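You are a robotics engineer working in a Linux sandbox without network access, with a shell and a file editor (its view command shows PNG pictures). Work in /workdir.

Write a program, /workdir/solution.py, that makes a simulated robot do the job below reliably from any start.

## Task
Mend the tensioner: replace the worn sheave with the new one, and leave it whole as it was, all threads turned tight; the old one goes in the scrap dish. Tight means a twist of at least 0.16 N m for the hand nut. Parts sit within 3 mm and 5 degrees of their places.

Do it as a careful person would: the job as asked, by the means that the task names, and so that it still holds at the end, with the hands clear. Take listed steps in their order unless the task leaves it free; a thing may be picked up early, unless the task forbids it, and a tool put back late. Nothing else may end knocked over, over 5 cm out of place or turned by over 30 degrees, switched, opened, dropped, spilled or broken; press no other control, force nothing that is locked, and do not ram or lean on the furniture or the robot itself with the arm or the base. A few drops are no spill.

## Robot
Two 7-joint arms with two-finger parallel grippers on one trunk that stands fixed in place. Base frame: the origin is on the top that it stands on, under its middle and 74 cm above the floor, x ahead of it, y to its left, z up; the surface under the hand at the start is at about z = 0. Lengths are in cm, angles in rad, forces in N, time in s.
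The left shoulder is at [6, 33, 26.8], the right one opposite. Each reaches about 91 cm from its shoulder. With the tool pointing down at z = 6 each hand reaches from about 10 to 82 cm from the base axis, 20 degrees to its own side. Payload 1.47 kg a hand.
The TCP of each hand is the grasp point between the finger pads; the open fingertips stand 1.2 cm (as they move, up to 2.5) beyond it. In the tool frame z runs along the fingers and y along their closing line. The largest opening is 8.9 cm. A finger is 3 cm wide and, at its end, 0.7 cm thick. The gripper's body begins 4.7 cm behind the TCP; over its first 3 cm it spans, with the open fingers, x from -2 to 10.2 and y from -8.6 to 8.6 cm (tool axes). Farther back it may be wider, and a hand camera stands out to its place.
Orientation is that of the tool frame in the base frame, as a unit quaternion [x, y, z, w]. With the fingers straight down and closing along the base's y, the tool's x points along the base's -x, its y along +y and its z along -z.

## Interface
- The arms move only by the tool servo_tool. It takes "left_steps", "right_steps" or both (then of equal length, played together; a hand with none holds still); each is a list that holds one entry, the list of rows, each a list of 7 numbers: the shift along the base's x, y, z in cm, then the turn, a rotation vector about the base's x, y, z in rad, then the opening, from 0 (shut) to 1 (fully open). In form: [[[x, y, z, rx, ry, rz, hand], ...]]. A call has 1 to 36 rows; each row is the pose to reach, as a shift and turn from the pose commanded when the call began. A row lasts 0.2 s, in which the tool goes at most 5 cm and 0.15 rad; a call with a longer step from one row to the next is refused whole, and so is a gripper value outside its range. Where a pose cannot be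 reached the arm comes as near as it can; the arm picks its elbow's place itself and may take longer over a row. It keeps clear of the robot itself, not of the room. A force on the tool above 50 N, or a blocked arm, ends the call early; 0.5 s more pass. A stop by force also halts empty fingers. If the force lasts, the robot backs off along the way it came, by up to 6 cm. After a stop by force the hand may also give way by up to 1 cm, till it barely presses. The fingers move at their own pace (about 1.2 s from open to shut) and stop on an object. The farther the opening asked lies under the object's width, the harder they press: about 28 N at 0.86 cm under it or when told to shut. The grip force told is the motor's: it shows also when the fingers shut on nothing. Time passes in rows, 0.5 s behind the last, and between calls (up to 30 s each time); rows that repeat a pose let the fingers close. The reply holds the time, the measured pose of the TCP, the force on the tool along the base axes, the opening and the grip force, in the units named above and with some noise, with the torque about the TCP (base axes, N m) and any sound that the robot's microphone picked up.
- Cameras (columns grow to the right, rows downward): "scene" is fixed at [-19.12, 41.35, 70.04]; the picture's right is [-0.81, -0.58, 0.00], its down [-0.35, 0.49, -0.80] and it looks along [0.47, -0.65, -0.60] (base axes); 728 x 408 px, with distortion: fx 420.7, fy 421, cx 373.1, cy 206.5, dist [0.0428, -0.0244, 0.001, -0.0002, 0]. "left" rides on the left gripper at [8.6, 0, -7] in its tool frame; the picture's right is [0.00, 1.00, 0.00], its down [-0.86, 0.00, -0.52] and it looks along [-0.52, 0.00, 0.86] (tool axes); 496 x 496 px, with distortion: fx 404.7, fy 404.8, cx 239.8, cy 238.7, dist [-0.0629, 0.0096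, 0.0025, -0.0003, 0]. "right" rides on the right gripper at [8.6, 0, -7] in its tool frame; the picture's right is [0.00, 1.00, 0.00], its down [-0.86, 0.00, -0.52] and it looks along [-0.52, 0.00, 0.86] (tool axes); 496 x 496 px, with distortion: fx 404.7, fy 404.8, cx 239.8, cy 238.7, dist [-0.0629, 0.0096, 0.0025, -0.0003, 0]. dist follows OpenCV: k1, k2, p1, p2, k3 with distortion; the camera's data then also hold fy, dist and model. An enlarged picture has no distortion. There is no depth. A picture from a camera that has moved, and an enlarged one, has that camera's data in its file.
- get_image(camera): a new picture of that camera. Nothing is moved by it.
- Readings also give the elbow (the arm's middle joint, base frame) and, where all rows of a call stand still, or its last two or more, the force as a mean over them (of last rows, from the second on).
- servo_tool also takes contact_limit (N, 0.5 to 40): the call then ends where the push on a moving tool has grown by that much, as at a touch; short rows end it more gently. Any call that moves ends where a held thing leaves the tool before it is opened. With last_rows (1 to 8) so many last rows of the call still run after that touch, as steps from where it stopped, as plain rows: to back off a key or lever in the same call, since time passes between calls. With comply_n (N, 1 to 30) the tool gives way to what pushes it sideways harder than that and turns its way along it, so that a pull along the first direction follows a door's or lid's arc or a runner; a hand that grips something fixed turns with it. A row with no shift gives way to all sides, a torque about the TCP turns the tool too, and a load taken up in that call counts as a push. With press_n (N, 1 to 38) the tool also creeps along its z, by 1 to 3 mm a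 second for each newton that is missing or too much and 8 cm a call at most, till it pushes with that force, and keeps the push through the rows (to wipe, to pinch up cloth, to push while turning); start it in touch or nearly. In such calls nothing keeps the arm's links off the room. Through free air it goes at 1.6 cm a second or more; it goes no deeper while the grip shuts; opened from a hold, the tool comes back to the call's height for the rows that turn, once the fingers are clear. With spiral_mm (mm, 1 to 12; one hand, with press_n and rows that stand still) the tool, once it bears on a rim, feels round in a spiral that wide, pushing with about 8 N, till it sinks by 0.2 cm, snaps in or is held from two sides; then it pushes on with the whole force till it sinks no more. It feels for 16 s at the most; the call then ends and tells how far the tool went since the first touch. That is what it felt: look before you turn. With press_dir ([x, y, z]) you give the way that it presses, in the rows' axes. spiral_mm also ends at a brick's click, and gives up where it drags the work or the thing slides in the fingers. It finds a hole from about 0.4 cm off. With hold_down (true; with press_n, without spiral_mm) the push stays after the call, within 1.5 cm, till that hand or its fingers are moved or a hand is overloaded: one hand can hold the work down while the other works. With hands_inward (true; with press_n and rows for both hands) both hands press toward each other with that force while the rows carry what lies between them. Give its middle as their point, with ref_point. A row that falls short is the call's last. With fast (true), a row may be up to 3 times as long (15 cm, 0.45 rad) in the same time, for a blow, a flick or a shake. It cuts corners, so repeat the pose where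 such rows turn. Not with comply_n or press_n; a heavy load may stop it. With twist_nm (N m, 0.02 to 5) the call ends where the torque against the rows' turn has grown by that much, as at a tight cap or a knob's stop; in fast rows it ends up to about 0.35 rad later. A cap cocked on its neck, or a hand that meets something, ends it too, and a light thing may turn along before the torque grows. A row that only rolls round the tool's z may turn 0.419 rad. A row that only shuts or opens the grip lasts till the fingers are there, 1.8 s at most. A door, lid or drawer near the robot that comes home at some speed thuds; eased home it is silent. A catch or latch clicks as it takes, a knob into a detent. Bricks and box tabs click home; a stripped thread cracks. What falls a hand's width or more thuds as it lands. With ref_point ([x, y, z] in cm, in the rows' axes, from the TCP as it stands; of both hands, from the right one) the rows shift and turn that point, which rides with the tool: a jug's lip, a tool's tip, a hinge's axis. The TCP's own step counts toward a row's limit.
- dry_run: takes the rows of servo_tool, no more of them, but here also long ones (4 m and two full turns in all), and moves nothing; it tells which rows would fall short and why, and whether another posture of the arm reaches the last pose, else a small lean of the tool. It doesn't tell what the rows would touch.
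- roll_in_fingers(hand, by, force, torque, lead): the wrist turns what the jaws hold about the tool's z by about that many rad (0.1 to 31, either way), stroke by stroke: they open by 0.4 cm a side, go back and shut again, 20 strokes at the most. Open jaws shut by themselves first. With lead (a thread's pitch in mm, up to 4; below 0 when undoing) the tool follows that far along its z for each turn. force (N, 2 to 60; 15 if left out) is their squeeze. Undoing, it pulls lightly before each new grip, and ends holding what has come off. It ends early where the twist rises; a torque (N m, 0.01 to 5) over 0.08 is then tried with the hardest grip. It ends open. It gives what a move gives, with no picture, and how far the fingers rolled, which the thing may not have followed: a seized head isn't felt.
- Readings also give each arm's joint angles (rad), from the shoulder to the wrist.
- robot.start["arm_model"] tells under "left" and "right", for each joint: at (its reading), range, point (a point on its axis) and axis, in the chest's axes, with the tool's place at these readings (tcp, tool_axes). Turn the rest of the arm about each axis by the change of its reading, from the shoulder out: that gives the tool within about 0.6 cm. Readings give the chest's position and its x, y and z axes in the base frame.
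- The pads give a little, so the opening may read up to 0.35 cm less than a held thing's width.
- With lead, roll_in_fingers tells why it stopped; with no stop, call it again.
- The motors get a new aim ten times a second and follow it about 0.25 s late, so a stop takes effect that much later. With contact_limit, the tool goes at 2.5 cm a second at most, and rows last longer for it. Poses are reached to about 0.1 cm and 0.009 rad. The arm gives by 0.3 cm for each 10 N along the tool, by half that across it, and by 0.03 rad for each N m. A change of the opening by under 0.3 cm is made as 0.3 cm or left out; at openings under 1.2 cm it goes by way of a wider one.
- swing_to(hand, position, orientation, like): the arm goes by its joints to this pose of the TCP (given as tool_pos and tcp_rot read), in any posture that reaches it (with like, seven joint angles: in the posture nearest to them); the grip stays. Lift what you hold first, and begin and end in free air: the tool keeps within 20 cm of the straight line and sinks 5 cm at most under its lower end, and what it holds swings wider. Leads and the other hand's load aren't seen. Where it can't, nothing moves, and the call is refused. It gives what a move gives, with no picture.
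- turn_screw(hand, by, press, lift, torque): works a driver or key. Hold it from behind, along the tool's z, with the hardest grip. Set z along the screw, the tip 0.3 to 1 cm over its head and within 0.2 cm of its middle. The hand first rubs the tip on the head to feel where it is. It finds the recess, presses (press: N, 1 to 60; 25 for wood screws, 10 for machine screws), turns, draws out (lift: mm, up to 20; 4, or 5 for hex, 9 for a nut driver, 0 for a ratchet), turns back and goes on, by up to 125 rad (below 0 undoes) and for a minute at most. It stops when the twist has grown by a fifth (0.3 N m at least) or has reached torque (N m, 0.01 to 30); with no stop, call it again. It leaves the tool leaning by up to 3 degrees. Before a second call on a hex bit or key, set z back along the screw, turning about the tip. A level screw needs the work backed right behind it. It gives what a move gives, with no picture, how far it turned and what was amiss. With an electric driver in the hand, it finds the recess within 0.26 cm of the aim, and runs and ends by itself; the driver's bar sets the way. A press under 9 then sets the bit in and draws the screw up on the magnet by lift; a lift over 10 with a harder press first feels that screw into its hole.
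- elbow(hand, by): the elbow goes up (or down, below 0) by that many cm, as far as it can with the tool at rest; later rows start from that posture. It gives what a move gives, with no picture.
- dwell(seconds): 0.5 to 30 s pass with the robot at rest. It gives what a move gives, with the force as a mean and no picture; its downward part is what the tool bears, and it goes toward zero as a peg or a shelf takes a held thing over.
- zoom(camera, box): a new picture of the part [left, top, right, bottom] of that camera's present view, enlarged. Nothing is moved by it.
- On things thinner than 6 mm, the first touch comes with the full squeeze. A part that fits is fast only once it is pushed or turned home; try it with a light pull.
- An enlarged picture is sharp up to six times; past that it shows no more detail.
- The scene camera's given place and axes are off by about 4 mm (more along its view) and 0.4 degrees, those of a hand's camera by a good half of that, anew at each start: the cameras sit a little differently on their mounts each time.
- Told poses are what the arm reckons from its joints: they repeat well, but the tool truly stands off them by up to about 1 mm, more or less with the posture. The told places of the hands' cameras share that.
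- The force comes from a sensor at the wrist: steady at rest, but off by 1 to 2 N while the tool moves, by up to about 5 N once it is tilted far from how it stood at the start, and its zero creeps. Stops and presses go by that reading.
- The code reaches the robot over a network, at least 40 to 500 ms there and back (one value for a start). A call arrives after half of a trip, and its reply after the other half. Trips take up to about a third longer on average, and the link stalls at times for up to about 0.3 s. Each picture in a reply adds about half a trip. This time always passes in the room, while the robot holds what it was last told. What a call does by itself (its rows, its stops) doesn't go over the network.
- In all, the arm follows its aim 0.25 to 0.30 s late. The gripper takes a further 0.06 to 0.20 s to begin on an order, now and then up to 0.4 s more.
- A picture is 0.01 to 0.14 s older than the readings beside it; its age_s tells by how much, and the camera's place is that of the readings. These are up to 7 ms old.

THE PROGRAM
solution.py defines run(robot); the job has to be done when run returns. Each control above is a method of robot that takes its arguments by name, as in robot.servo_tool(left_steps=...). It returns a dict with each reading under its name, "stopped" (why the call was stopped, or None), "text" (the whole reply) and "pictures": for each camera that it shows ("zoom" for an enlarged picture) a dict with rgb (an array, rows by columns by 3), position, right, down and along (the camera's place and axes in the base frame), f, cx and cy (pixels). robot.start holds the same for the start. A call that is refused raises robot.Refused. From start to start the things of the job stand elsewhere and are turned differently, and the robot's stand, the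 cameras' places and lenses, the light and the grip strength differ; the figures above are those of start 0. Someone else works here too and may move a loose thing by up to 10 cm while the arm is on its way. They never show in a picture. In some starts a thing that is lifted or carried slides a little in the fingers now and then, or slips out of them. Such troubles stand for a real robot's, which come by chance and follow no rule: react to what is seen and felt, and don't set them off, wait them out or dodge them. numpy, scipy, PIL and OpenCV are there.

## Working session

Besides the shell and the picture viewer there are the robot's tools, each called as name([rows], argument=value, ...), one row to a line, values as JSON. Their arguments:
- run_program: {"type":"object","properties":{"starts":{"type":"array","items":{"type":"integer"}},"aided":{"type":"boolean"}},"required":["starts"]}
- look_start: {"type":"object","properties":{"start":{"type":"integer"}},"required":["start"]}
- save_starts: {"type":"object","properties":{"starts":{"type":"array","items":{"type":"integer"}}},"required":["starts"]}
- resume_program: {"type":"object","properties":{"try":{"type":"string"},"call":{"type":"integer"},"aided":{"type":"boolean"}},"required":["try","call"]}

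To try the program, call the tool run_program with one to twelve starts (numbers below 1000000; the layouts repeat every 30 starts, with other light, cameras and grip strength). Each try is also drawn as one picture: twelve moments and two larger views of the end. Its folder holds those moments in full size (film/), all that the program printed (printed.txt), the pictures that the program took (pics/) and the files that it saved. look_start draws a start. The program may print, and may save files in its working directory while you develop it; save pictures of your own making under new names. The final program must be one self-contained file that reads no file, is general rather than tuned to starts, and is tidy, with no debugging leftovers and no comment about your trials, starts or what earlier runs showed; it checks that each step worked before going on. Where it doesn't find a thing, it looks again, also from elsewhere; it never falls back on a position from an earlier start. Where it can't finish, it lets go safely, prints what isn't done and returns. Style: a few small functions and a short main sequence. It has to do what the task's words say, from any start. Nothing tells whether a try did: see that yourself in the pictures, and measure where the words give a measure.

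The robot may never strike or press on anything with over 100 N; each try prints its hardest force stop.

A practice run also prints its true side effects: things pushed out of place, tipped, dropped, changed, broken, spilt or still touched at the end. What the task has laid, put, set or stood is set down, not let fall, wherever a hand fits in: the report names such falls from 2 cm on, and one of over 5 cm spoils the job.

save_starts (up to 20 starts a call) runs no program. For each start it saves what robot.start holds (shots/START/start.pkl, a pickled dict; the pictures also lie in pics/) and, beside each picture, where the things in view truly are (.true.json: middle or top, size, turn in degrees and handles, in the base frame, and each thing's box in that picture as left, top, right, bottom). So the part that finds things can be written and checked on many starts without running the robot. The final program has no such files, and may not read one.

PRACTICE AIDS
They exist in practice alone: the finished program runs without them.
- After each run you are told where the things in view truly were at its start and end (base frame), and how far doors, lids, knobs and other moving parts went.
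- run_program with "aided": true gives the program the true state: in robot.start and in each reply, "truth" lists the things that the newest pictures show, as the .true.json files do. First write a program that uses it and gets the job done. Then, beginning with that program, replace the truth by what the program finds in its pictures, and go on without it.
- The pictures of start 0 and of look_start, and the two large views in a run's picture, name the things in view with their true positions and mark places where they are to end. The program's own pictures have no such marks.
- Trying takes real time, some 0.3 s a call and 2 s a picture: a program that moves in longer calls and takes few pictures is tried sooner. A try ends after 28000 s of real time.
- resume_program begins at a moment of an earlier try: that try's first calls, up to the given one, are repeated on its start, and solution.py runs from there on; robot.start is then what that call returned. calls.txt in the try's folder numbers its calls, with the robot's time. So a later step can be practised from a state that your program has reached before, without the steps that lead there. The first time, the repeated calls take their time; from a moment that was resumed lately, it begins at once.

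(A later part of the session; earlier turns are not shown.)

View /workdir/runs/047_start163/film.png

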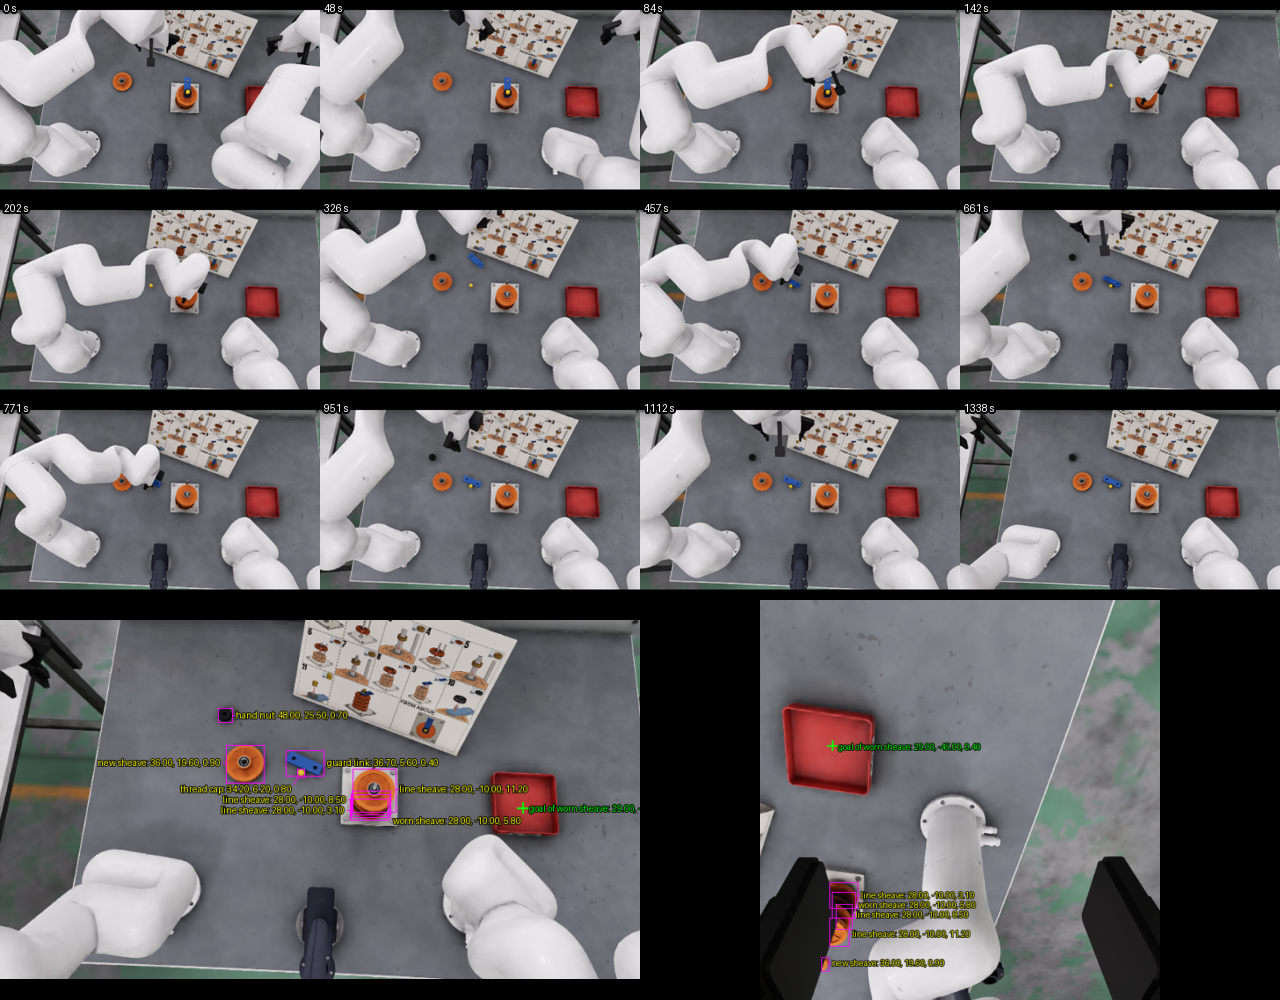

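View /workdir/runs/047_start151/film.png

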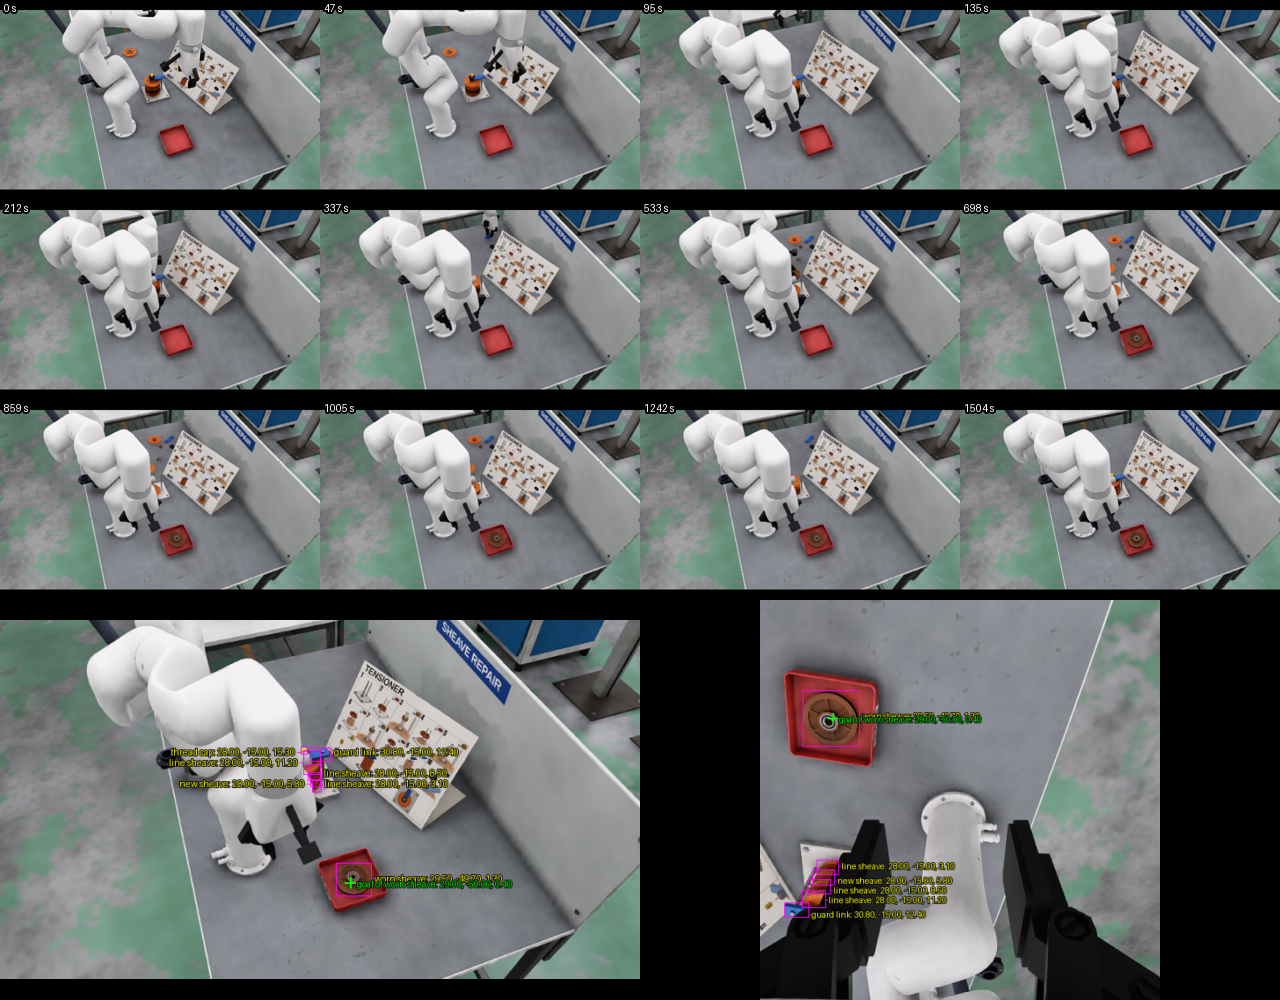

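```bash
cd /workdir; ls runs/047_start163 runs/047_start163/film; ls runs/047_start163/pics | wc -l; ls runs/047_start163/pics | tr '\n' ' ' | cut -c1-1500; echo; head -5 runs/047_start151/calls.txt; grep -v "servo_tool$\|zoom$\|swing_to$" runs/047_start151/calls.txt | head; cat runs/047_start151/printed.txt
```

```text
runs/047_start163:
calls.txt
film
film.png
pics
printed.txt
solution.py

runs/047_start163/film:
00_0s.png
01_48s.png
02_84s.png
03_142s.png
04_202s.png
05_326s.png
06_457s.png
07_661s.png
08_771s.png
09_951s.png
10_1112s.png
11_1338s.png
290
000_left.json 000_left.png 000_right.json 000_right.png 000_scene.json 000_scene.png 003_zoom.json 003_zoom.png 007_zoom.json 007_zoom.png 010_zoom.json 010_zoom.png 014_zoom.json 014_zoom.png 017_zoom.json 017_zoom.png 021_zoom.json 021_zoom.png 024_zoom.json 024_zoom.png 028_zoom.json 028_zoom.png 039_zoom.json 039_zoom.png 042_zoom.json 042_zoom.png 046_zoom.json 046_zoom.png 049_zoom.json 049_zoom.png 053_zoom.json 053_zoom.png 056_zoom.json 056_zoom.png 060_zoom.json 060_zoom.png 063_zoom.json 063_zoom.png 086_zoom.json 086_zoom.png 093_zoom.json 093_zoom.png 101_zoom.json 101_zoom.png 108_zoom.json 108_zoom.png 123_zoom.json 123_zoom.png 192_zoom.json 192_zoom.png 214_zoom.json 214_zoom.png 218_zoom.json 218_zoom.png 221_zoom.json 221_zoom.png 224_zoom.json 224_zoom.png 227_zoom.json 227_zoom.png 230_zoom.json 230_zoom.png 233_zoom.json 233_zoom.png 237_zoom.json 237_zoom.png 253_zoom.json 253_zoom.png 274_zoom.json 274_zoom.png 295_zoom.json 295_zoom.png 298_zoom.json 298_zoom.png 301_zoom.json 301_zoom.png 304_zoom.json 304_zoom.png 307_zoom.json 307_zoom.png 310_zoom.json 310_zoom.png 314_zoom.json 314_zoom.png 317_zoom.json 317_zoom.png 332_zoom.json 332_zoom.png 334_zoom.json 334_zoom.png 336_zoom.json 336_zoom.png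 355_zoom.json 355_zoom.png 358_zoom.json 358_zoom.png 361_zoom.json 361_zoom.png 364_zoom.json 364_zoom.png 367_zoom.json 367_zoom.png 370_zoom.json 370_zoom.png 373_zoom.json 373_zoom.png 377_zoom.json 377_zoom.png 392_zoom.json 392_zoom.png 414_zoom.js

1 1.0 s servo_tool
2 2.5 s servo_tool
3 3.8 s servo_tool
4 4.1 s zoom
5 5.9 s servo_tool
145 265.6 s roll_in_fingers
Trying again: the link slipped out of the fingers.
Trying again: the sheave slipped out of the fingers.
Trying again: the fingers missed the sheave.
Trying again: the link slipped out of the fingers.
The nut bears a twist of 0.23 N m.
The tensioner is mended and the worn sheave is in the scrap dish.
```

```bash
cd /workdir && cmp solution.py tmp/final_v5.py && echo same && wc -l src/*.py && cat build.sh final.sh && ls runs | tail -20
```

```text
same
  122 src/a_head.py
   89 src/b_view.py
  165 src/c_map.py
  229 src/d_hand.py
  671 src/e_job.py
   56 src/z_dev.py
 1332 total
#!/bin/bash
# build.sh [try call]  -> development solution.py
cat src/a_head.py src/b_view.py src/c_map.py src/d_hand.py src/e_job.py src/z_dev.py > solution.py
if [ -n "$1" ]; then echo "REPLAY = ('$1', $2)" >> solution.py; else echo "REPLAY = None" >> solution.py; fi
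python3 -m py_compile solution.py
#!/bin/bash
cat src/a_head.py src/b_view.py src/c_map.py src/d_hand.py src/e_job.py | grep -v '^ *LOG(' > solution.py
python3 -m py_compile solution.py && ! grep -n "LOG" solution.py; wc solution.py
046_start15
046_start17
046_start18
046_start2
046_start20
046_start6
046_start8
046_start9
047_start151
047_start153
047_start154
047_start155
047_start157
047_start160
047_start163
047_start166
047_start169
047_start171
047_start172
047_start174
```

```bash
cd /workdir && cat src/e_job.py
```

```text
# ---------------------------------------------------------------- finding things

LOOKOUT = 42.5
STROKE = 2.3  # the wrist turns the nut this far to either side
TIPPING = 1.15  # the lean that takes a held cap past its balance
RINGS = (NUT, SPACER)  # the parts that may be left standing on their rims by a fall
BACK_LEAN = -0.45  # puts the camera under the tool


def panorama(hand):
    """Pictures all round from where the hand is, taken by turning its wrist."""
    here, pictures = at_height(hand.point, LOOKOUT), []
    hand.opening = FULL_OPENING
    hand.go(here)
    for turn in np.copysign(1, hand.turn()) * np.linspace(2.7, -2.7, 8):
        hand.swing(here, turn)
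        pictures.append(hand.picture(WHOLE))
    hand.swing(here, 0.0)
    if hand.table_colour is None:
        hand.table_colour = np.median([picture["rgb"][:200:4, ::4] for picture in pictures], (0, 1, 2))
    views = [View(picture, hand.table_colour, hand.mount_error) for picture in pictures]
    fingers = np.max([view.rgb for view in views], (0, 3)) < 0.5
    fingers[:len(fingers) // 2] = False  # a dark part right under the wrist also stays in its place in the pictures
    for view in views:
        view.shown = ~ndimage.binary_dilation(fingers, iterations=3)
    return views


def survey(hands):
    views = [view for hand in hands for view in panorama(hand)]
    bench = Bench(views)
    for hand in hands:
        if bench.missing:
            hand.swing(at_height(hand.shoulder, LOOKOUT) + [42, 0, 0], 0.0)
            views += panorama(hand)
            bench = Bench(views)
    if bench.missing:
        raise Stuck("can't find the " + ", nor the ".join(bench.missing))
    return bench


def choose_home(hand, bench):
    """A place for the idle hand: up and out to its own side, as far as the table was seen to be free there."""
    places = at_height(hand.shoulder, LOOKOUT) + 29 * heading(hand.sign * np.linspace(0, 1.4, 8))
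    return places[np.flatnonzero(np.r_[True, read(bench.room, places[1:]) > 7])[-1]]


def retire(hand, bench):
    if not hand.resting:
        hand.travel(bench, hand.home, 0.0, 0.0)
        hand.resting = True


def look_round(hand, bench, near):
    """Panoramas from over the free table: near this place first, then from elsewhere, then by the other hand."""
    for looker in (hand, hand.other):
        in_range = (np.abs(span(PLACES - looker.shoulder) - 42) < 13) & (PLACES[:, 0] > 18)
        places = PLACES[in_range & (read(bench.room, PLACES) > 8)]
        for _ in range(2):
            if len(places):
                lookout = places[span(places - near).argmin()]
                places = places[span(places - lookout) > 20]
                retire(looker.other, bench)
                looker.travel(bench, at_height(lookout, LOOKOUT), 0.0, 0.0)
                yield panorama(looker)


def seek(hand, bench, part):
    for views in look_round(hand, bench, part.place):
        bench.find(views, part)
        if not part.lost:
            return
    raise Stuck(f"can't find the {part.kind.name}")


def seek_dish(hand, bench):
    for views in look_round(hand, bench, bench.dish):
        place = find_dish(views)
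        LOG("dish", place)
        if place is not None:
            bench.dish = place
            return
    raise Stuck("can't find the scrap dish")


def calibrate(hand, bench):
    """Looks at the cap from all sides: what turns with the hand is its camera's error, the rest is the axle."""
    cap, over = at_height(bench.axle, STACK[-1][1]), at_height(bench.axle, HIGH)
    hand.travel(bench, over, -2.0, 0.0)
    terms, found = [], []
    for turn in (-2.0, 0.0, 2.0, 1.0, -1.0):
        hand.swing(over, turn)
        view = hand.look()
        pose = view.measure(CAP, cap, 0.0, 2.0)
        if pose is not None:
            terms.append(np.hstack([np.eye(2), -hand.rotation.as_matrix()[:2, :2]]))
            found.append(pose[:2])
        if len(found) == 3:
            solved = np.linalg.lstsq(np.vstack(terms), np.concatenate(found), rcond=None)[0]
            LOG("calibrate", solved, np.vstack(terms) @ solved - np.concatenate(found))
            bench.axle = at_height(solved, 0.0)
            hand.mount_error = view.axes @ hand.rotation.apply([*solved[2:], 0])
            return
    raise Stuck("can't make out the cap")


# ---------------------------------------------------------------- choosing hands and places

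def spots(bench, kind, hand, tilt):
    """The places on the bare table with room for such a part, with the hand's turn at each and a merit."""
    places = PLACES[(span(PLACES - hand.shoulder) < 72) & (span(PLACES) > 24)]
    places = places[bench.room_at(places) > max(kind.radius + 1.5, 4.0)]
    usual = np.clip(hand.usual_turn + np.linspace(-0.8, 0.8, 5), TURNS[0], TURNS[-1])
    turns = SIDEWAYS if tilt > 1 else usual if tilt == kind.tilt else TURNS[::2]
    turns, _, merit = hand.best_turns(bench, places + kind.grip * UP, tilt, turns)
    awkward = np.maximum(np.abs(span(places - hand.shoulder) - 49) - 12, 0)
    hemmed = np.maximum(16 - read(bench.to_tall, places), 0)
    return places, turns, merit - 0.12 * awkward - 0.08 * hemmed - 0.03 * span(places - bench.axle)


def free_spot(bench, kind, hand, tilt, for_other):
    """A good place and turn to lay the held part, with a low way to it, if need be within the other hand's reach."""
    places, turns, merit = spots(bench, kind, hand, tilt)
    if for_other:
        merit += hand.other.best_turns(bench, places + kind.grip * UP, kind.tilt)[2] - 0.04 * np.abs(places[:, 1])

    def worth(spot):
        return merit[spot] - 0.05 * hand.clear_arc(bench, places[spot], turns[spot], tilt)[0][:, 2].mean()

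    best = max(np.argsort(-merit)[:150:6], key=worth)
    LOG("spot", kind.name, places[best], turns[best], merit[best], merit.max())
    return places[best], turns[best]


def choose_worker(hands, bench):
    """The hand that works best at the axle, leaning away from the guard post, and has room to lay parts."""
    merits = []
    low, high = (np.tile(at_height(bench.axle, z), (31, 1)) for z in (6.0, HIGH))
    for hand in hands:
        turns = wrap(bench.post + np.pi + np.linspace(-1.5, 1.5, 31) - hand.inward(bench.axle))
        leaning = np.minimum(hand.ease(bench, low, turns, LEAN), hand.ease(bench, high, turns, LEAN))
        merit = np.minimum(leaning, 2.0) - 0.4 * np.abs(turns)
        hand.usual_turn = turns[merit.argmax()]
        upright = hand.ease(bench, high, np.linspace(-STROKE, STROKE, 31), 0.0).min()
        room = np.sort(spots(bench, SHEAVE, hand, LEAN)[2])[-150:].mean()
        merits.append(merit.max() + 2 * min(upright, 2.0) + room)
        LOG("worker", hand.side, hand.usual_turn, leaning[merit.argmax()], merit.max(), upright, room, merits[-1])
    worker = hands[np.argmax(merits)]
    worker.other.usual_turn = 0.0
    return worker


def suits(hand, bench, kind, place):
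    """Whether this hand, not the other, is to handle such a part at this place."""
    own, others = (each.best_turn(bench, kind, place)[1] for each in (hand, hand.other))
    LOG("suits", hand.side, place, own, others)
    return own > 1 or own > others - 1


# ---------------------------------------------------------------- taking and laying

def grasp(hand, part):
    """Comes down from just over a part and shuts on it."""
    grip = part.place + part.kind.grip * UP
    hand.go(grip, step=0.25, contact_limit=4)
    LOG("grasp", hand.point - grip, hand.force, hand.reply["stopped"])
    if hand.point[2] < grip[2] + 0.3:
        hand.set_opening(part.kind.width - 1.2)
    LOG("shut", hand.width, hand.point - grip, hand.force)
    if not hand.holds(part.kind):
        let_go(hand, part)
        raise Retry(f"the fingers missed the {part.kind.name}")
    hand.grip, hand.sounds = hand.point[2] - part.place[2], ""


def let_go(hand, part):
    hand.load = None
    hand.set_opening(part.kind.width + 1.2)
    hand.rise(3.0, 1.0)


def turns_for(hand, part):
    """The turns at which the fingers fit a part."""
    if part.kind is not LINK:
        return TURNS
    turns = wrap(part.yaw + np.array([0, np.pi]) - hand.inward(part.place))
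    return turns[np.abs(turns) < 2.6]


def take_up(hand, bench, part):
    """Picks a part up from the table, once a close look has found it right under the hand and the right way up."""
    kind = part.kind
    for _ in range(6):
        hand.opening = kind.width + 1.6
        turn = hand.best_turn(bench, kind, part.place, turns_for(hand, part))[0]
        hand.travel(bench, part.place + (kind.grip + 3.2) * UP, turn, kind.tilt)
        view = hand.look()
        place, way = lie_of_cap(view, part.place) if kind is CAP else (part.place, UP)
        if way[2] < 1:
            tip_cap(hand, bench, part, place, way)
            continue
        pose = view.measure(kind, part.place, hand.azimuth + np.pi, 2.0)
        if pose is None:
            break
        error = span(pose[:3] - part.place) + (kind is LINK) * 10 * abs(wrap(pose[3] - hand.azimuth - np.pi))
        part.place, part.yaw, part.strayed = pose[:3], pose[3], False
        if error < 0.6 and kind is NUT and collar_up(view, part.place):
            tip_nut(hand, bench, part)
        elif error < 0.6:
            return pick(hand, bench, part)
    part.lost = True
    raise Retry(f"the {kind.name} isn't where it was")


def pick(hand, bench, part):
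    part.lost = True
    grasp(hand, part)
    hand.load, part.lost = part, False
    bench.loose.remove(part)


def tip_cap(hand, bench, cap, place, way):
    """Gives a fallen cap a quarter turn: the tool takes it upright and sets it down leaning far over."""
    turn = hand.turn()
    if way[2] == 0:
        turn = wrap(bearing(-way) - hand.inward(place))
        if abs(turn) > 2.5 or hand.ease(bench, place[None], turn, 0.0)[0] < 0:
            turn = wrap(turn + np.pi)
    LOG("tip over", place, way, turn)
    cap.place = place - 0.7 * heading(hand.inward(place) + turn)
    hand.travel(bench, cap.place + 3.2 * UP, turn, 0.0)
    pick(hand, bench, cap)
    park(hand, bench, cap, TIPPING)


def tip_nut(hand, bench, nut):
    """Turns an upside-down nut over by way of its rim; or moves it to where the tool can lean back for that."""
    turns, ease, _ = hand.best_turns(bench, nut.place[None] + NUT.grip * UP, -LEAN)
    LOG("tip nut", nut.place, turns, ease)
    if ease[0] < 0.5:
        pick(hand, bench, nut)
        return park(hand, bench, nut, -LEAN)
    hand.travel(bench, nut.place + 3.2 * UP, turns[0], -LEAN)
    pick(hand, bench, nut)
    park(hand, bench, nut, np.pi / 2 - LEAN)
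    hand.opening = NUT.width + 3
    hand.travel(bench, nut.place - 1.4 * heading(hand.azimuth) + 4 * UP, hand.turn(), 0.0)
    feel_for(hand, bench, nut)


def untried(turns, tried, apart=0.4):
    return np.abs(np.sin(turns[:, None] - tried)).min(1, initial=1) > apart


def approach(hand, bench, part):
    """The turn and tilt that best get at a strayed part, other than those that have been tried."""
    turns = turns_for(hand, part)
    # A ring on its rim is squared to the fingers by a miss, and then fits them at right angles to that.
    fresh = untried(turns, part.tried[-1:], 0.98) if part.kind in RINGS else untried(turns, part.tried)
    turns = turns[fresh] if fresh.any() else turns
    choices = []
    for tilt in (BACK_LEAN, 0.0, LEAN, 0.9):
        turn, _, merit = hand.best_turns(bench, part.place[None] + part.kind.grip * UP, tilt, turns)
        choices.append((merit[0] - 0.7 * (tilt != part.kind.tilt), turn[0], tilt))
    LOG("approach", np.array(choices).ravel())
    return max(choices)[1:]


def feel_for(hand, bench, part):
    """Goes down round a part till the fingers touch what it lies on, and moves it to the free table."""
    hand.go(at_height(hand.point, part.place[2] - 2), step=0.2, contact_limit=3)
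    LOG("felt", hand.point, hand.force)
    part.place = hand.point + (0.15 - part.kind.grip) * UP
    pick(hand, bench, part)
    if hand.rise(2.0, 0.3, contact_limit=12):
        part.lost = True
        leave(hand, bench, part, part.place[2])
        raise Retry(f"the {part.kind.name} is caught")
    tipping = np.copysign(LEAN, 0.3 - hand.tilt) * (part.kind in RINGS)  # lays it flat if it stood on its rim
    park(hand, bench, part, hand.tilt + tipping)


def rim_grip(hand, bench, sheave):
    """The point, turn and tilt at which to take a sheave by its rim, off its middle; leaning back if there is room."""
    tilts = np.repeat([BACK_LEAN, 0.0, -BACK_LEAN], len(TURNS))
    azimuths = hand.inward(sheave.place) + np.tile(TURNS, 3)
    points = sheave.place + np.copysign(2.9, tilts)[:, None] * heading(azimuths)
    turns = azimuths - hand.inward(points)
    ease = hand.ease(bench, points, turns, tilts, spread=2.2)
    merit = np.minimum(ease, 3) - 0.6 * np.abs(turns) + 4 * ((tilts < 0) & (ease > 0.7))
    best = np.argmax(merit + 3 * untried(turns, sheave.tried[:-1]))
    sheave.tried[-1] = turns[best]
    LOG("rim grip", points[best], turns[best], tilts[best], ease[best])
    return points[best], turns[best], tilts[best]


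def turn_over(hand, bench, sheave):
    """Stands an upturned sheave on its rim, past its balance, so that it tips hub up; or moves it to more room."""
    point, turn, tilt = rim_grip(hand, bench, sheave)
    hand.opening, held = FULL_OPENING, Part(UPTURNED, sheave.place)
    hand.travel(bench, point + 3 * UP, turn, tilt, contact_limit=6)
    hand.go(point - 0.95 * UP, step=0.2, contact_limit=4)  # wide open, the fingers are shorter
    LOG("rim", hand.point, hand.force)
    hand.set_opening(UPTURNED.width - 1.2)
    LOG("rim shut", hand.width, hand.force)
    if not hand.holds(UPTURNED):
        return let_go(hand, held)
    hand.load, hand.grip = held, UPTURNED.grip if tilt < 0 else hand.point[2]
    park(hand, bench, held, UPTURNED.tilt if tilt < 0 else tilt)
    bench.loose.remove(held)
    sheave.place, sheave.tried = held.place, []


def lie_of(hand, part):
    """How a strayed part under the hand lies: its kind, and its pose, or None if it can't be made out."""
    view, readings = hand.look(WHOLE if part.kind.radius > 4 else NEAR), []
    for kind in (SHEAVE, UPTURNED) if part.kind is SHEAVE else (part.kind,):
        for lift in (0.0, 1.0):
            pose = view.measure(kind, part.place + lift * UP, hand.azimuth + np.pi, 2.0)
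            lie = (part.kind, None) if pose is None else (kind, pose + np.r_[view.excess, 0])
            readings.append((view.match - 0.1 * (kind is UPTURNED), lie))
    return max(readings, key=lambda reading: reading[0])[1]


def rescue(hand, bench, part):
    """Picks up a strayed part: as usual if it lies flat and free, or else by way of a better place."""
    turn, tilt = approach(hand, bench, part)
    plain = tilt == part.kind.tilt and part.place[2] == 0 and not part.tried
    part.tried.append(turn)
    hand.opening, part.lost = part.kind.width + 1.4, True
    hand.travel(bench, part.place + (part.kind.radius + 5) * UP, turn, tilt, contact_limit=6)
    hand.go(part.place + (part.kind.grip + 3.2) * UP, step=0.4, contact_limit=3)
    kind, pose = lie_of(hand, part)
    if kind is UPTURNED:
        part.place = at_height(pose, 0.0)
        turn_over(hand, bench, part)
        raise Retry("the sheave lay hub down")
    if not (plain and (kind is CAP or pose is not None and abs(pose[2]) < 0.5)):
        if pose is not None:
            rotation = attitude(pose[3] + np.pi, tilt) if kind is LINK else hand.rotation
            hand.go(at_height(pose, hand.point[2]), rotation, 0.5, contact_limit=6)
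        feel_for(hand, bench, part)
    take_up(hand, bench, part)


def lower(hand, bench, place, turn, tilt):
    """Lowers the held part till it touches. Gives whether that was at this place's height."""
    hand.travel(bench, place + (hand.grip + LOW) * UP, turn, tilt)
    touched = hand.go(place + (hand.grip - 1.2) * UP, step=0.15, contact_limit=3)
    LOG("laid", hand.foot - place, hand.force, hand.width, touched)
    if not touched:
        raise Retry("there is nothing to lay it on")
    return hand.foot[2] < place[2] + (2.0 if hand.load.strayed else 0.9)


def leave(hand, bench, part, z):
    part.place, part.yaw, part.strayed = at_height(hand.point, z), hand.azimuth + np.pi, False
    bench.loose.add(part)
    let_go(hand, part)


def park(hand, bench, part, tilt=None, for_other=False):
    """Sets the held part down on the table; at a second place if something is in the way at the first."""
    tilt = hand.tilt if tilt is None else tilt
    for _ in range(2):
        place, turn = free_spot(bench, part.kind, hand, tilt, for_other)
        bench.shunned.append(place)
        part.lost = not lower(hand, bench, place, turn, tilt)
        if not part.lost:
            bench.shunned.pop()
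            break
    leave(hand, bench, part, 0.0)


def hand_over(hand, bench, part):
    park(hand, bench, part, for_other=True)


def in_dish(view, part):
    """Whether the dish's red shows all round a sheave."""
    masks = np.dstack([tinted(RED)(view), view.shown]).astype(np.float32)
    red, shown = np.nansum(view.round_about(masks, part.place + UP, 5.5), 0)
    LOG("in dish", red, shown)
    return red > 0.6 * shown


def scrap(hand, bench, part):
    """Sets the held sheave in the dish, by way of the table and the other hand if that is out of reach."""
    floor = at_height(bench.dish, DISH_FLOOR)
    if not suits(hand, bench, SHEAVE, floor):
        hand_over(hand, bench, part)
        return carry(hand.other, bench, part, scrap)
    if lower(hand, bench, floor, hand.best_turn(bench, SHEAVE, floor)[0], LEAN):
        leave(hand, bench, part, DISH_FLOOR)
        hand.rise(12.0, 3.0)
        if in_dish(hand.look(WHOLE), part):
            return
    else:
        park(hand, bench, part)
    seek_dish(hand, bench)
    raise Retry("the scrap dish isn't where it was")


def put_aside(hand, bench, part):
    (scrap if part.worn else park)(hand, bench, part)


# ---------------------------------------------------------------- work at the axle

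def spin(hand, turns, **options):
    """Turns the nut in long strokes of the wrist; turns above 0 undo it. Ends with the fingers open."""
    left, end = abs(turns) * 2 * np.pi, np.copysign(STROKE, turns)
    while True:
        hand.set_opening(NUT.width - 1.2)
        stroke = min(abs(end - hand.turn()), left)
        stopped = hand.roll(np.copysign(stroke, turns), PITCH, **options)
        LOG("stroke", stroke, hand.foot, hand.force, hand.reading("wrist_torque"), hand.reading("joint angles")[6])
        hand.set_opening(NUT.width + 0.8)
        left -= stroke
        if stopped or left < 1:
            return hand.roll(hand.usual_turn - hand.turn())
        hand.roll(-end - hand.turn())


def unscrew(hand, nut):
    spin(hand, THREAD / PITCH + 0.5)
    for _ in range(5):
        hand.go(nut.seat + (THREAD + NUT.grip - 0.15) * UP, attitude(hand.azimuth, 0.0), 0.2)
        if hand.work_off_nut():
            LOG("unscrew", hand.point, hand.width)
            return
    raise Stuck("the nut doesn't come off")


def twist_on(hand, steps):
    """Turns the nut on by at most so many small steps and lets go. Gives the twist that it went on bearing."""
    unloaded = hand.torque
    hand.set_opening(NUT.width - 1.2)
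    for _ in range(steps):
        hand.roll(-0.025)
        if hand.torque - unloaded > TORQUE:
            break
    LOG("twist", _, hand.torque - unloaded)
    hand.rows([np.zeros(6)] * 4)
    twist = hand.torque - unloaded
    LOG("held", twist, hand.force, hand.sounds)
    hand.set_opening(NUT.width + 0.8)
    return twist


def tighten(hand, nut):
    """Runs the nut down, twists it tight by small steps, since a stop by twist springs back, and tries it again."""
    hand.load = None
    for _ in range(4):
        spin(hand, (nut.seat[2] - hand.foot[2]) / PITCH - 1, twist_nm=0.12)
        hand.go(nut.seat + (NUT.grip + 0.2) * UP, attitude(hand.azimuth, 0.0), 0.2)
        twist = min(twist_on(hand, 24), twist_on(hand, 4))
        if twist > TIGHT:
            break
    let_go(hand, nut)
    pose = hand.look().measure(NUT, nut.seat, 0.0, 1.0)
    if twist <= TIGHT or pose is None or span(pose[:3] - nut.seat) > 0.3:
        raise Retry("the nut isn't down and tight")
    print(f"The nut bears a twist of {twist:.2f} N m.")


def press_home(hand, cap):
    """Pushes the cap with the shut finger tips till it snaps on."""
    let_go(hand, cap)
    hand.set_opening(0.0)
    hand.go(cap.seat + (CAP.height - 0.3) * UP, step=0.15, contact_limit=4)
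    for _ in range(12):
        if "snap" in hand.sounds or hand.force[2] > 38:
            break
        hand.rise(-0.3, 0.1)
        LOG("press", hand.point, hand.force)
    hand.rise(4.0, 0.5)
    if "snap" not in hand.sounds:
        raise Retry("the cap didn't snap on")


def axle_turn(hand, bench, part):
    return wrap(bench.post + np.pi - hand.inward(part.seat)) if part.kind is LINK else hand.usual_turn


def look_on_axle(hand, bench, part):
    """A view of the topmost part and its pose. One that has fallen may be caught at the stud's foot."""
    kind, places, options = part.kind, [part.seat] * 3, {}
    if part.lost:
        places[0], options = at_height(part.seat, max(part.seat[2], STUD_FOOT)), {"contact_limit": 6}
    for place, aside in zip(places, (0.0, 0.25, -0.25)):
        hand.travel(bench, place + (kind.grip + 2.5) * UP, axle_turn(hand, bench, part) + aside, kind.tilt, **options)
        view = hand.look()
        pose = view.measure(kind, place, bench.post, 0.45)
        if pose is not None and (place is part.seat or abs(view.excess[2]) < 0.6):
            return view, pose
    part.lost = True
    raise Retry(f"the {kind.name} isn't on the axle")


def inspect(hand, bench, part):
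    """Measures the topmost part from just above, and sees whether it is the worn sheave."""
    kind, (view, pose) = part.kind, look_on_axle(hand, bench, part)
    if kind is LINK:
        bench.post = pose[3]
        part.seat = at_height(bench.axle, part.seat[2]) + POST_GAP / 2 * heading(bench.post)
        hand.go(at_height(part.seat, hand.point[2]), attitude(bench.post + np.pi, 0.0))
    if kind is SHEAVE:
        bench.hubs.append(pose[:3])
        hand.mount_error = hand.mount_error - view.axes @ view.excess
        redness = np.nanpercentile(view.round_about(view.rgb, pose[:3] + 0.9 * UP, 4.05)[:, 0], 70)
        LOG("colour", redness)
        bench.sound_red = max(bench.sound_red, redness)
        part.worn = part.worn or not part.lost and redness < 0.78 * bench.sound_red
    part.place, part.lost = pose[:3] if kind.tilt else part.seat, False


def take_off(hand, bench, part):
    """Lifts the topmost part off the axle."""
    kind = part.kind
    hand.opening, bench.top = kind.width + 1.2, part.seat[2] + kind.height
    inspect(hand, bench, part)
    grasp(hand, part)
    if kind is NUT:
        unscrew(hand, part)
    hand.load = part
    if kind is CAP:
        hand.rise(1.8, 0.1)
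    if hand.rise(STUD_TOP + 0.8 - hand.foot[2], 0.3, contact_limit=15):
        let_go(hand, part)
        raise Retry(f"the {kind.name} catches on the axle")
    LOG("lifted", hand.foot, hand.force, hand.width)
    part.mounted, bench.top = False, part.seat[2]


def pose_in_hand(hand, part):
    """The held part's pose. If it seems to have slid it is to be taken afresh, but not twice running."""
    view, gripped = hand.look(), np.r_[hand.foot, hand.azimuth + np.pi]
    pose = view.measure(part.kind, gripped[:3], gripped[3], 0.0)
    as_gripped = pose is not None and abs(view.excess[2]) < 0.45
    part.doubted = not as_gripped and not part.doubted
    if part.doubted:
        raise Retry(f"the {part.kind.name} has slid in the fingers")
    return pose if as_gripped else gripped


def slide_down(hand, part, z):
    """Lowers the held part along the axle to this height, feeling for the way where it catches."""
    for _ in range(3):
        hand.go(at_height(hand.point, z + hand.grip - 0.7), step=0.2, contact_limit=6)
        LOG("lower", hand.foot, hand.force, hand.reply["stopped"])
        if hand.foot[2] < z + 0.4:
            return
        hand.rows([np.zeros(6)] * 3, press_n=5, spiral_mm=3, press_dir=[0, 0, -1])
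        LOG("spiral", hand.foot, hand.force)
    raise Retry(f"the {part.kind.name} doesn't go down the axle")


def put_on(hand, bench, part):
    """Brings the held part to its seat and makes it fast."""
    kind = part.kind
    if kind.tilt:
        part.seat = at_height(np.median(bench.hubs, 0), part.seat[2])
    hand.travel(bench, at_height(part.seat, STUD_TOP + 1.2 + hand.grip), axle_turn(hand, bench, part), kind.tilt)
    pose = pose_in_hand(hand, part)
    righting = Rotation.from_rotvec((kind is LINK) * (bench.post - pose[3]) * UP)
    over = at_height(part.seat, STUD_TOP + 0.3) + righting.apply(hand.point - pose[:3])
    hand.go(over, righting * hand.rotation, 0.25)
    slide_down(hand, part, part.seat[2] + THREAD * (kind is NUT))
    part.mounted, bench.top = True, part.seat[2] + kind.height
    {NUT: tighten, CAP: press_home}.get(kind, let_go)(hand, part)


# ---------------------------------------------------------------- the job

def withdraw(hand, bench):
    """Goes up gently: a little, or clear of the stud where the hand is at the axle."""
    at_axle = span(hand.point - bench.axle) < 4
    hand.rise(max(at_axle * (STUD_TOP + 1.2 - hand.foot[2]), 1.0), 0.5, contact_limit=15)


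def recover(hand, bench, part):
    """After trouble: notes where a part that got away is to be looked for, and frees the hand."""
    slipped = hand.load and hand.empty
    if slipped or part.lost and part.mounted:
        part.mounted, part.lost, part.tried = slipped and span(hand.point - part.seat) < 5, True, []
        if not part.mounted:
            part.place, bench.top = at_height(hand.point, 0.0), part.seat[2]
            bench.loose.add(part)
        let_go(hand, hand.load or part)
    withdraw(hand, bench)


def carry(hand, bench, part, deliver):
    """Gets a part and delivers it, starting afresh whenever that goes wrong."""
    for attempt in range(14):
        try:
            if attempt:
                recover(hand, bench, part)
            if hand.load:
                park(hand, bench, hand.load)
            if part.lost and not part.mounted:
                seek(hand, bench, part)
            if not part.mounted and not suits(hand, bench, part.kind, part.place):
                carry(hand.other, bench, part, hand_over)
            retire(hand.other, bench)
            (take_off if part.mounted else rescue if part.strayed else take_up)(hand, bench, part)
            return deliver(hand, bench, part)
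        except Retry as trouble:
            print(f"Trying again: {trouble}.")
            LOG("RETRY", str(trouble), hand.point)
    raise Stuck(f"the {part.kind.name} can't be brought to its place")


def strip(hand, bench):
    """Takes parts off till the worn sheave is in the dish. Gives them in the order in which they came off."""
    parts = []
    for kind, z in reversed(STACK):
        seat = at_height(bench.axle, z) + (kind is LINK) * POST_GAP / 2 * heading(bench.post)
        parts.append(Part(kind, seat, seat, mounted=True))
        carry(hand, bench, parts[-1], put_aside)
        if parts[-1].worn:
            return parts
    raise Stuck("no sheave looks worn")


def mend(hands, bench):
    spare = Part(SHEAVE, bench.spare)
    bench.loose.add(spare)
    for hand in hands:
        hand.home = choose_home(hand, bench)
        if hand.sign * np.sin(bench.post) > 0.9:  # the wall behind the tensioner runs along this arm: elbow in
            hand.twist, hand.leeway = -0.3 * hand.sign, 0.25
    hand = choose_worker(hands, bench)
    retire(hand.other, bench)
    calibrate(hand, bench)
    *kept, worn = strip(hand, bench)
    spare.seat = worn.seat
    for part in [spare, *reversed(kept)]:
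        carry(hand, bench, part, put_on)
    retire(hand, bench)


def give_up(hands, bench):
    """Sets down what is held, takes the hands clear as far as that can be done, and tells what is left."""
    for hand in hands:
        try:
            if hand.load:
                withdraw(hand, bench)
                park(hand, bench, hand.load)
            retire(hand, bench)
        except (Retry, hand.robot.Refused) as trouble:
            print(f"The {hand.side} hand isn't clear: {trouble}.")
    left = sorted(part.kind.name for part in bench.loose if not part.worn)
    if left:
        print(f"Still to go on the axle: {', '.join(left)}.")


def run(robot):
    hands, bench = [Hand(robot, "left"), Hand(robot, "right")], None
    hands[0].other, hands[1].other = hands[::-1]
    try:
        bench = survey(hands)
        mend(hands, bench)
        print("The tensioner is mended and the worn sheave is in the scrap dish.")
    except (Stuck, Retry, robot.Refused) as trouble:
        print(f"Not done, the tensioner isn't mended: {trouble}.")
        if bench:
            give_up(hands, bench)
```

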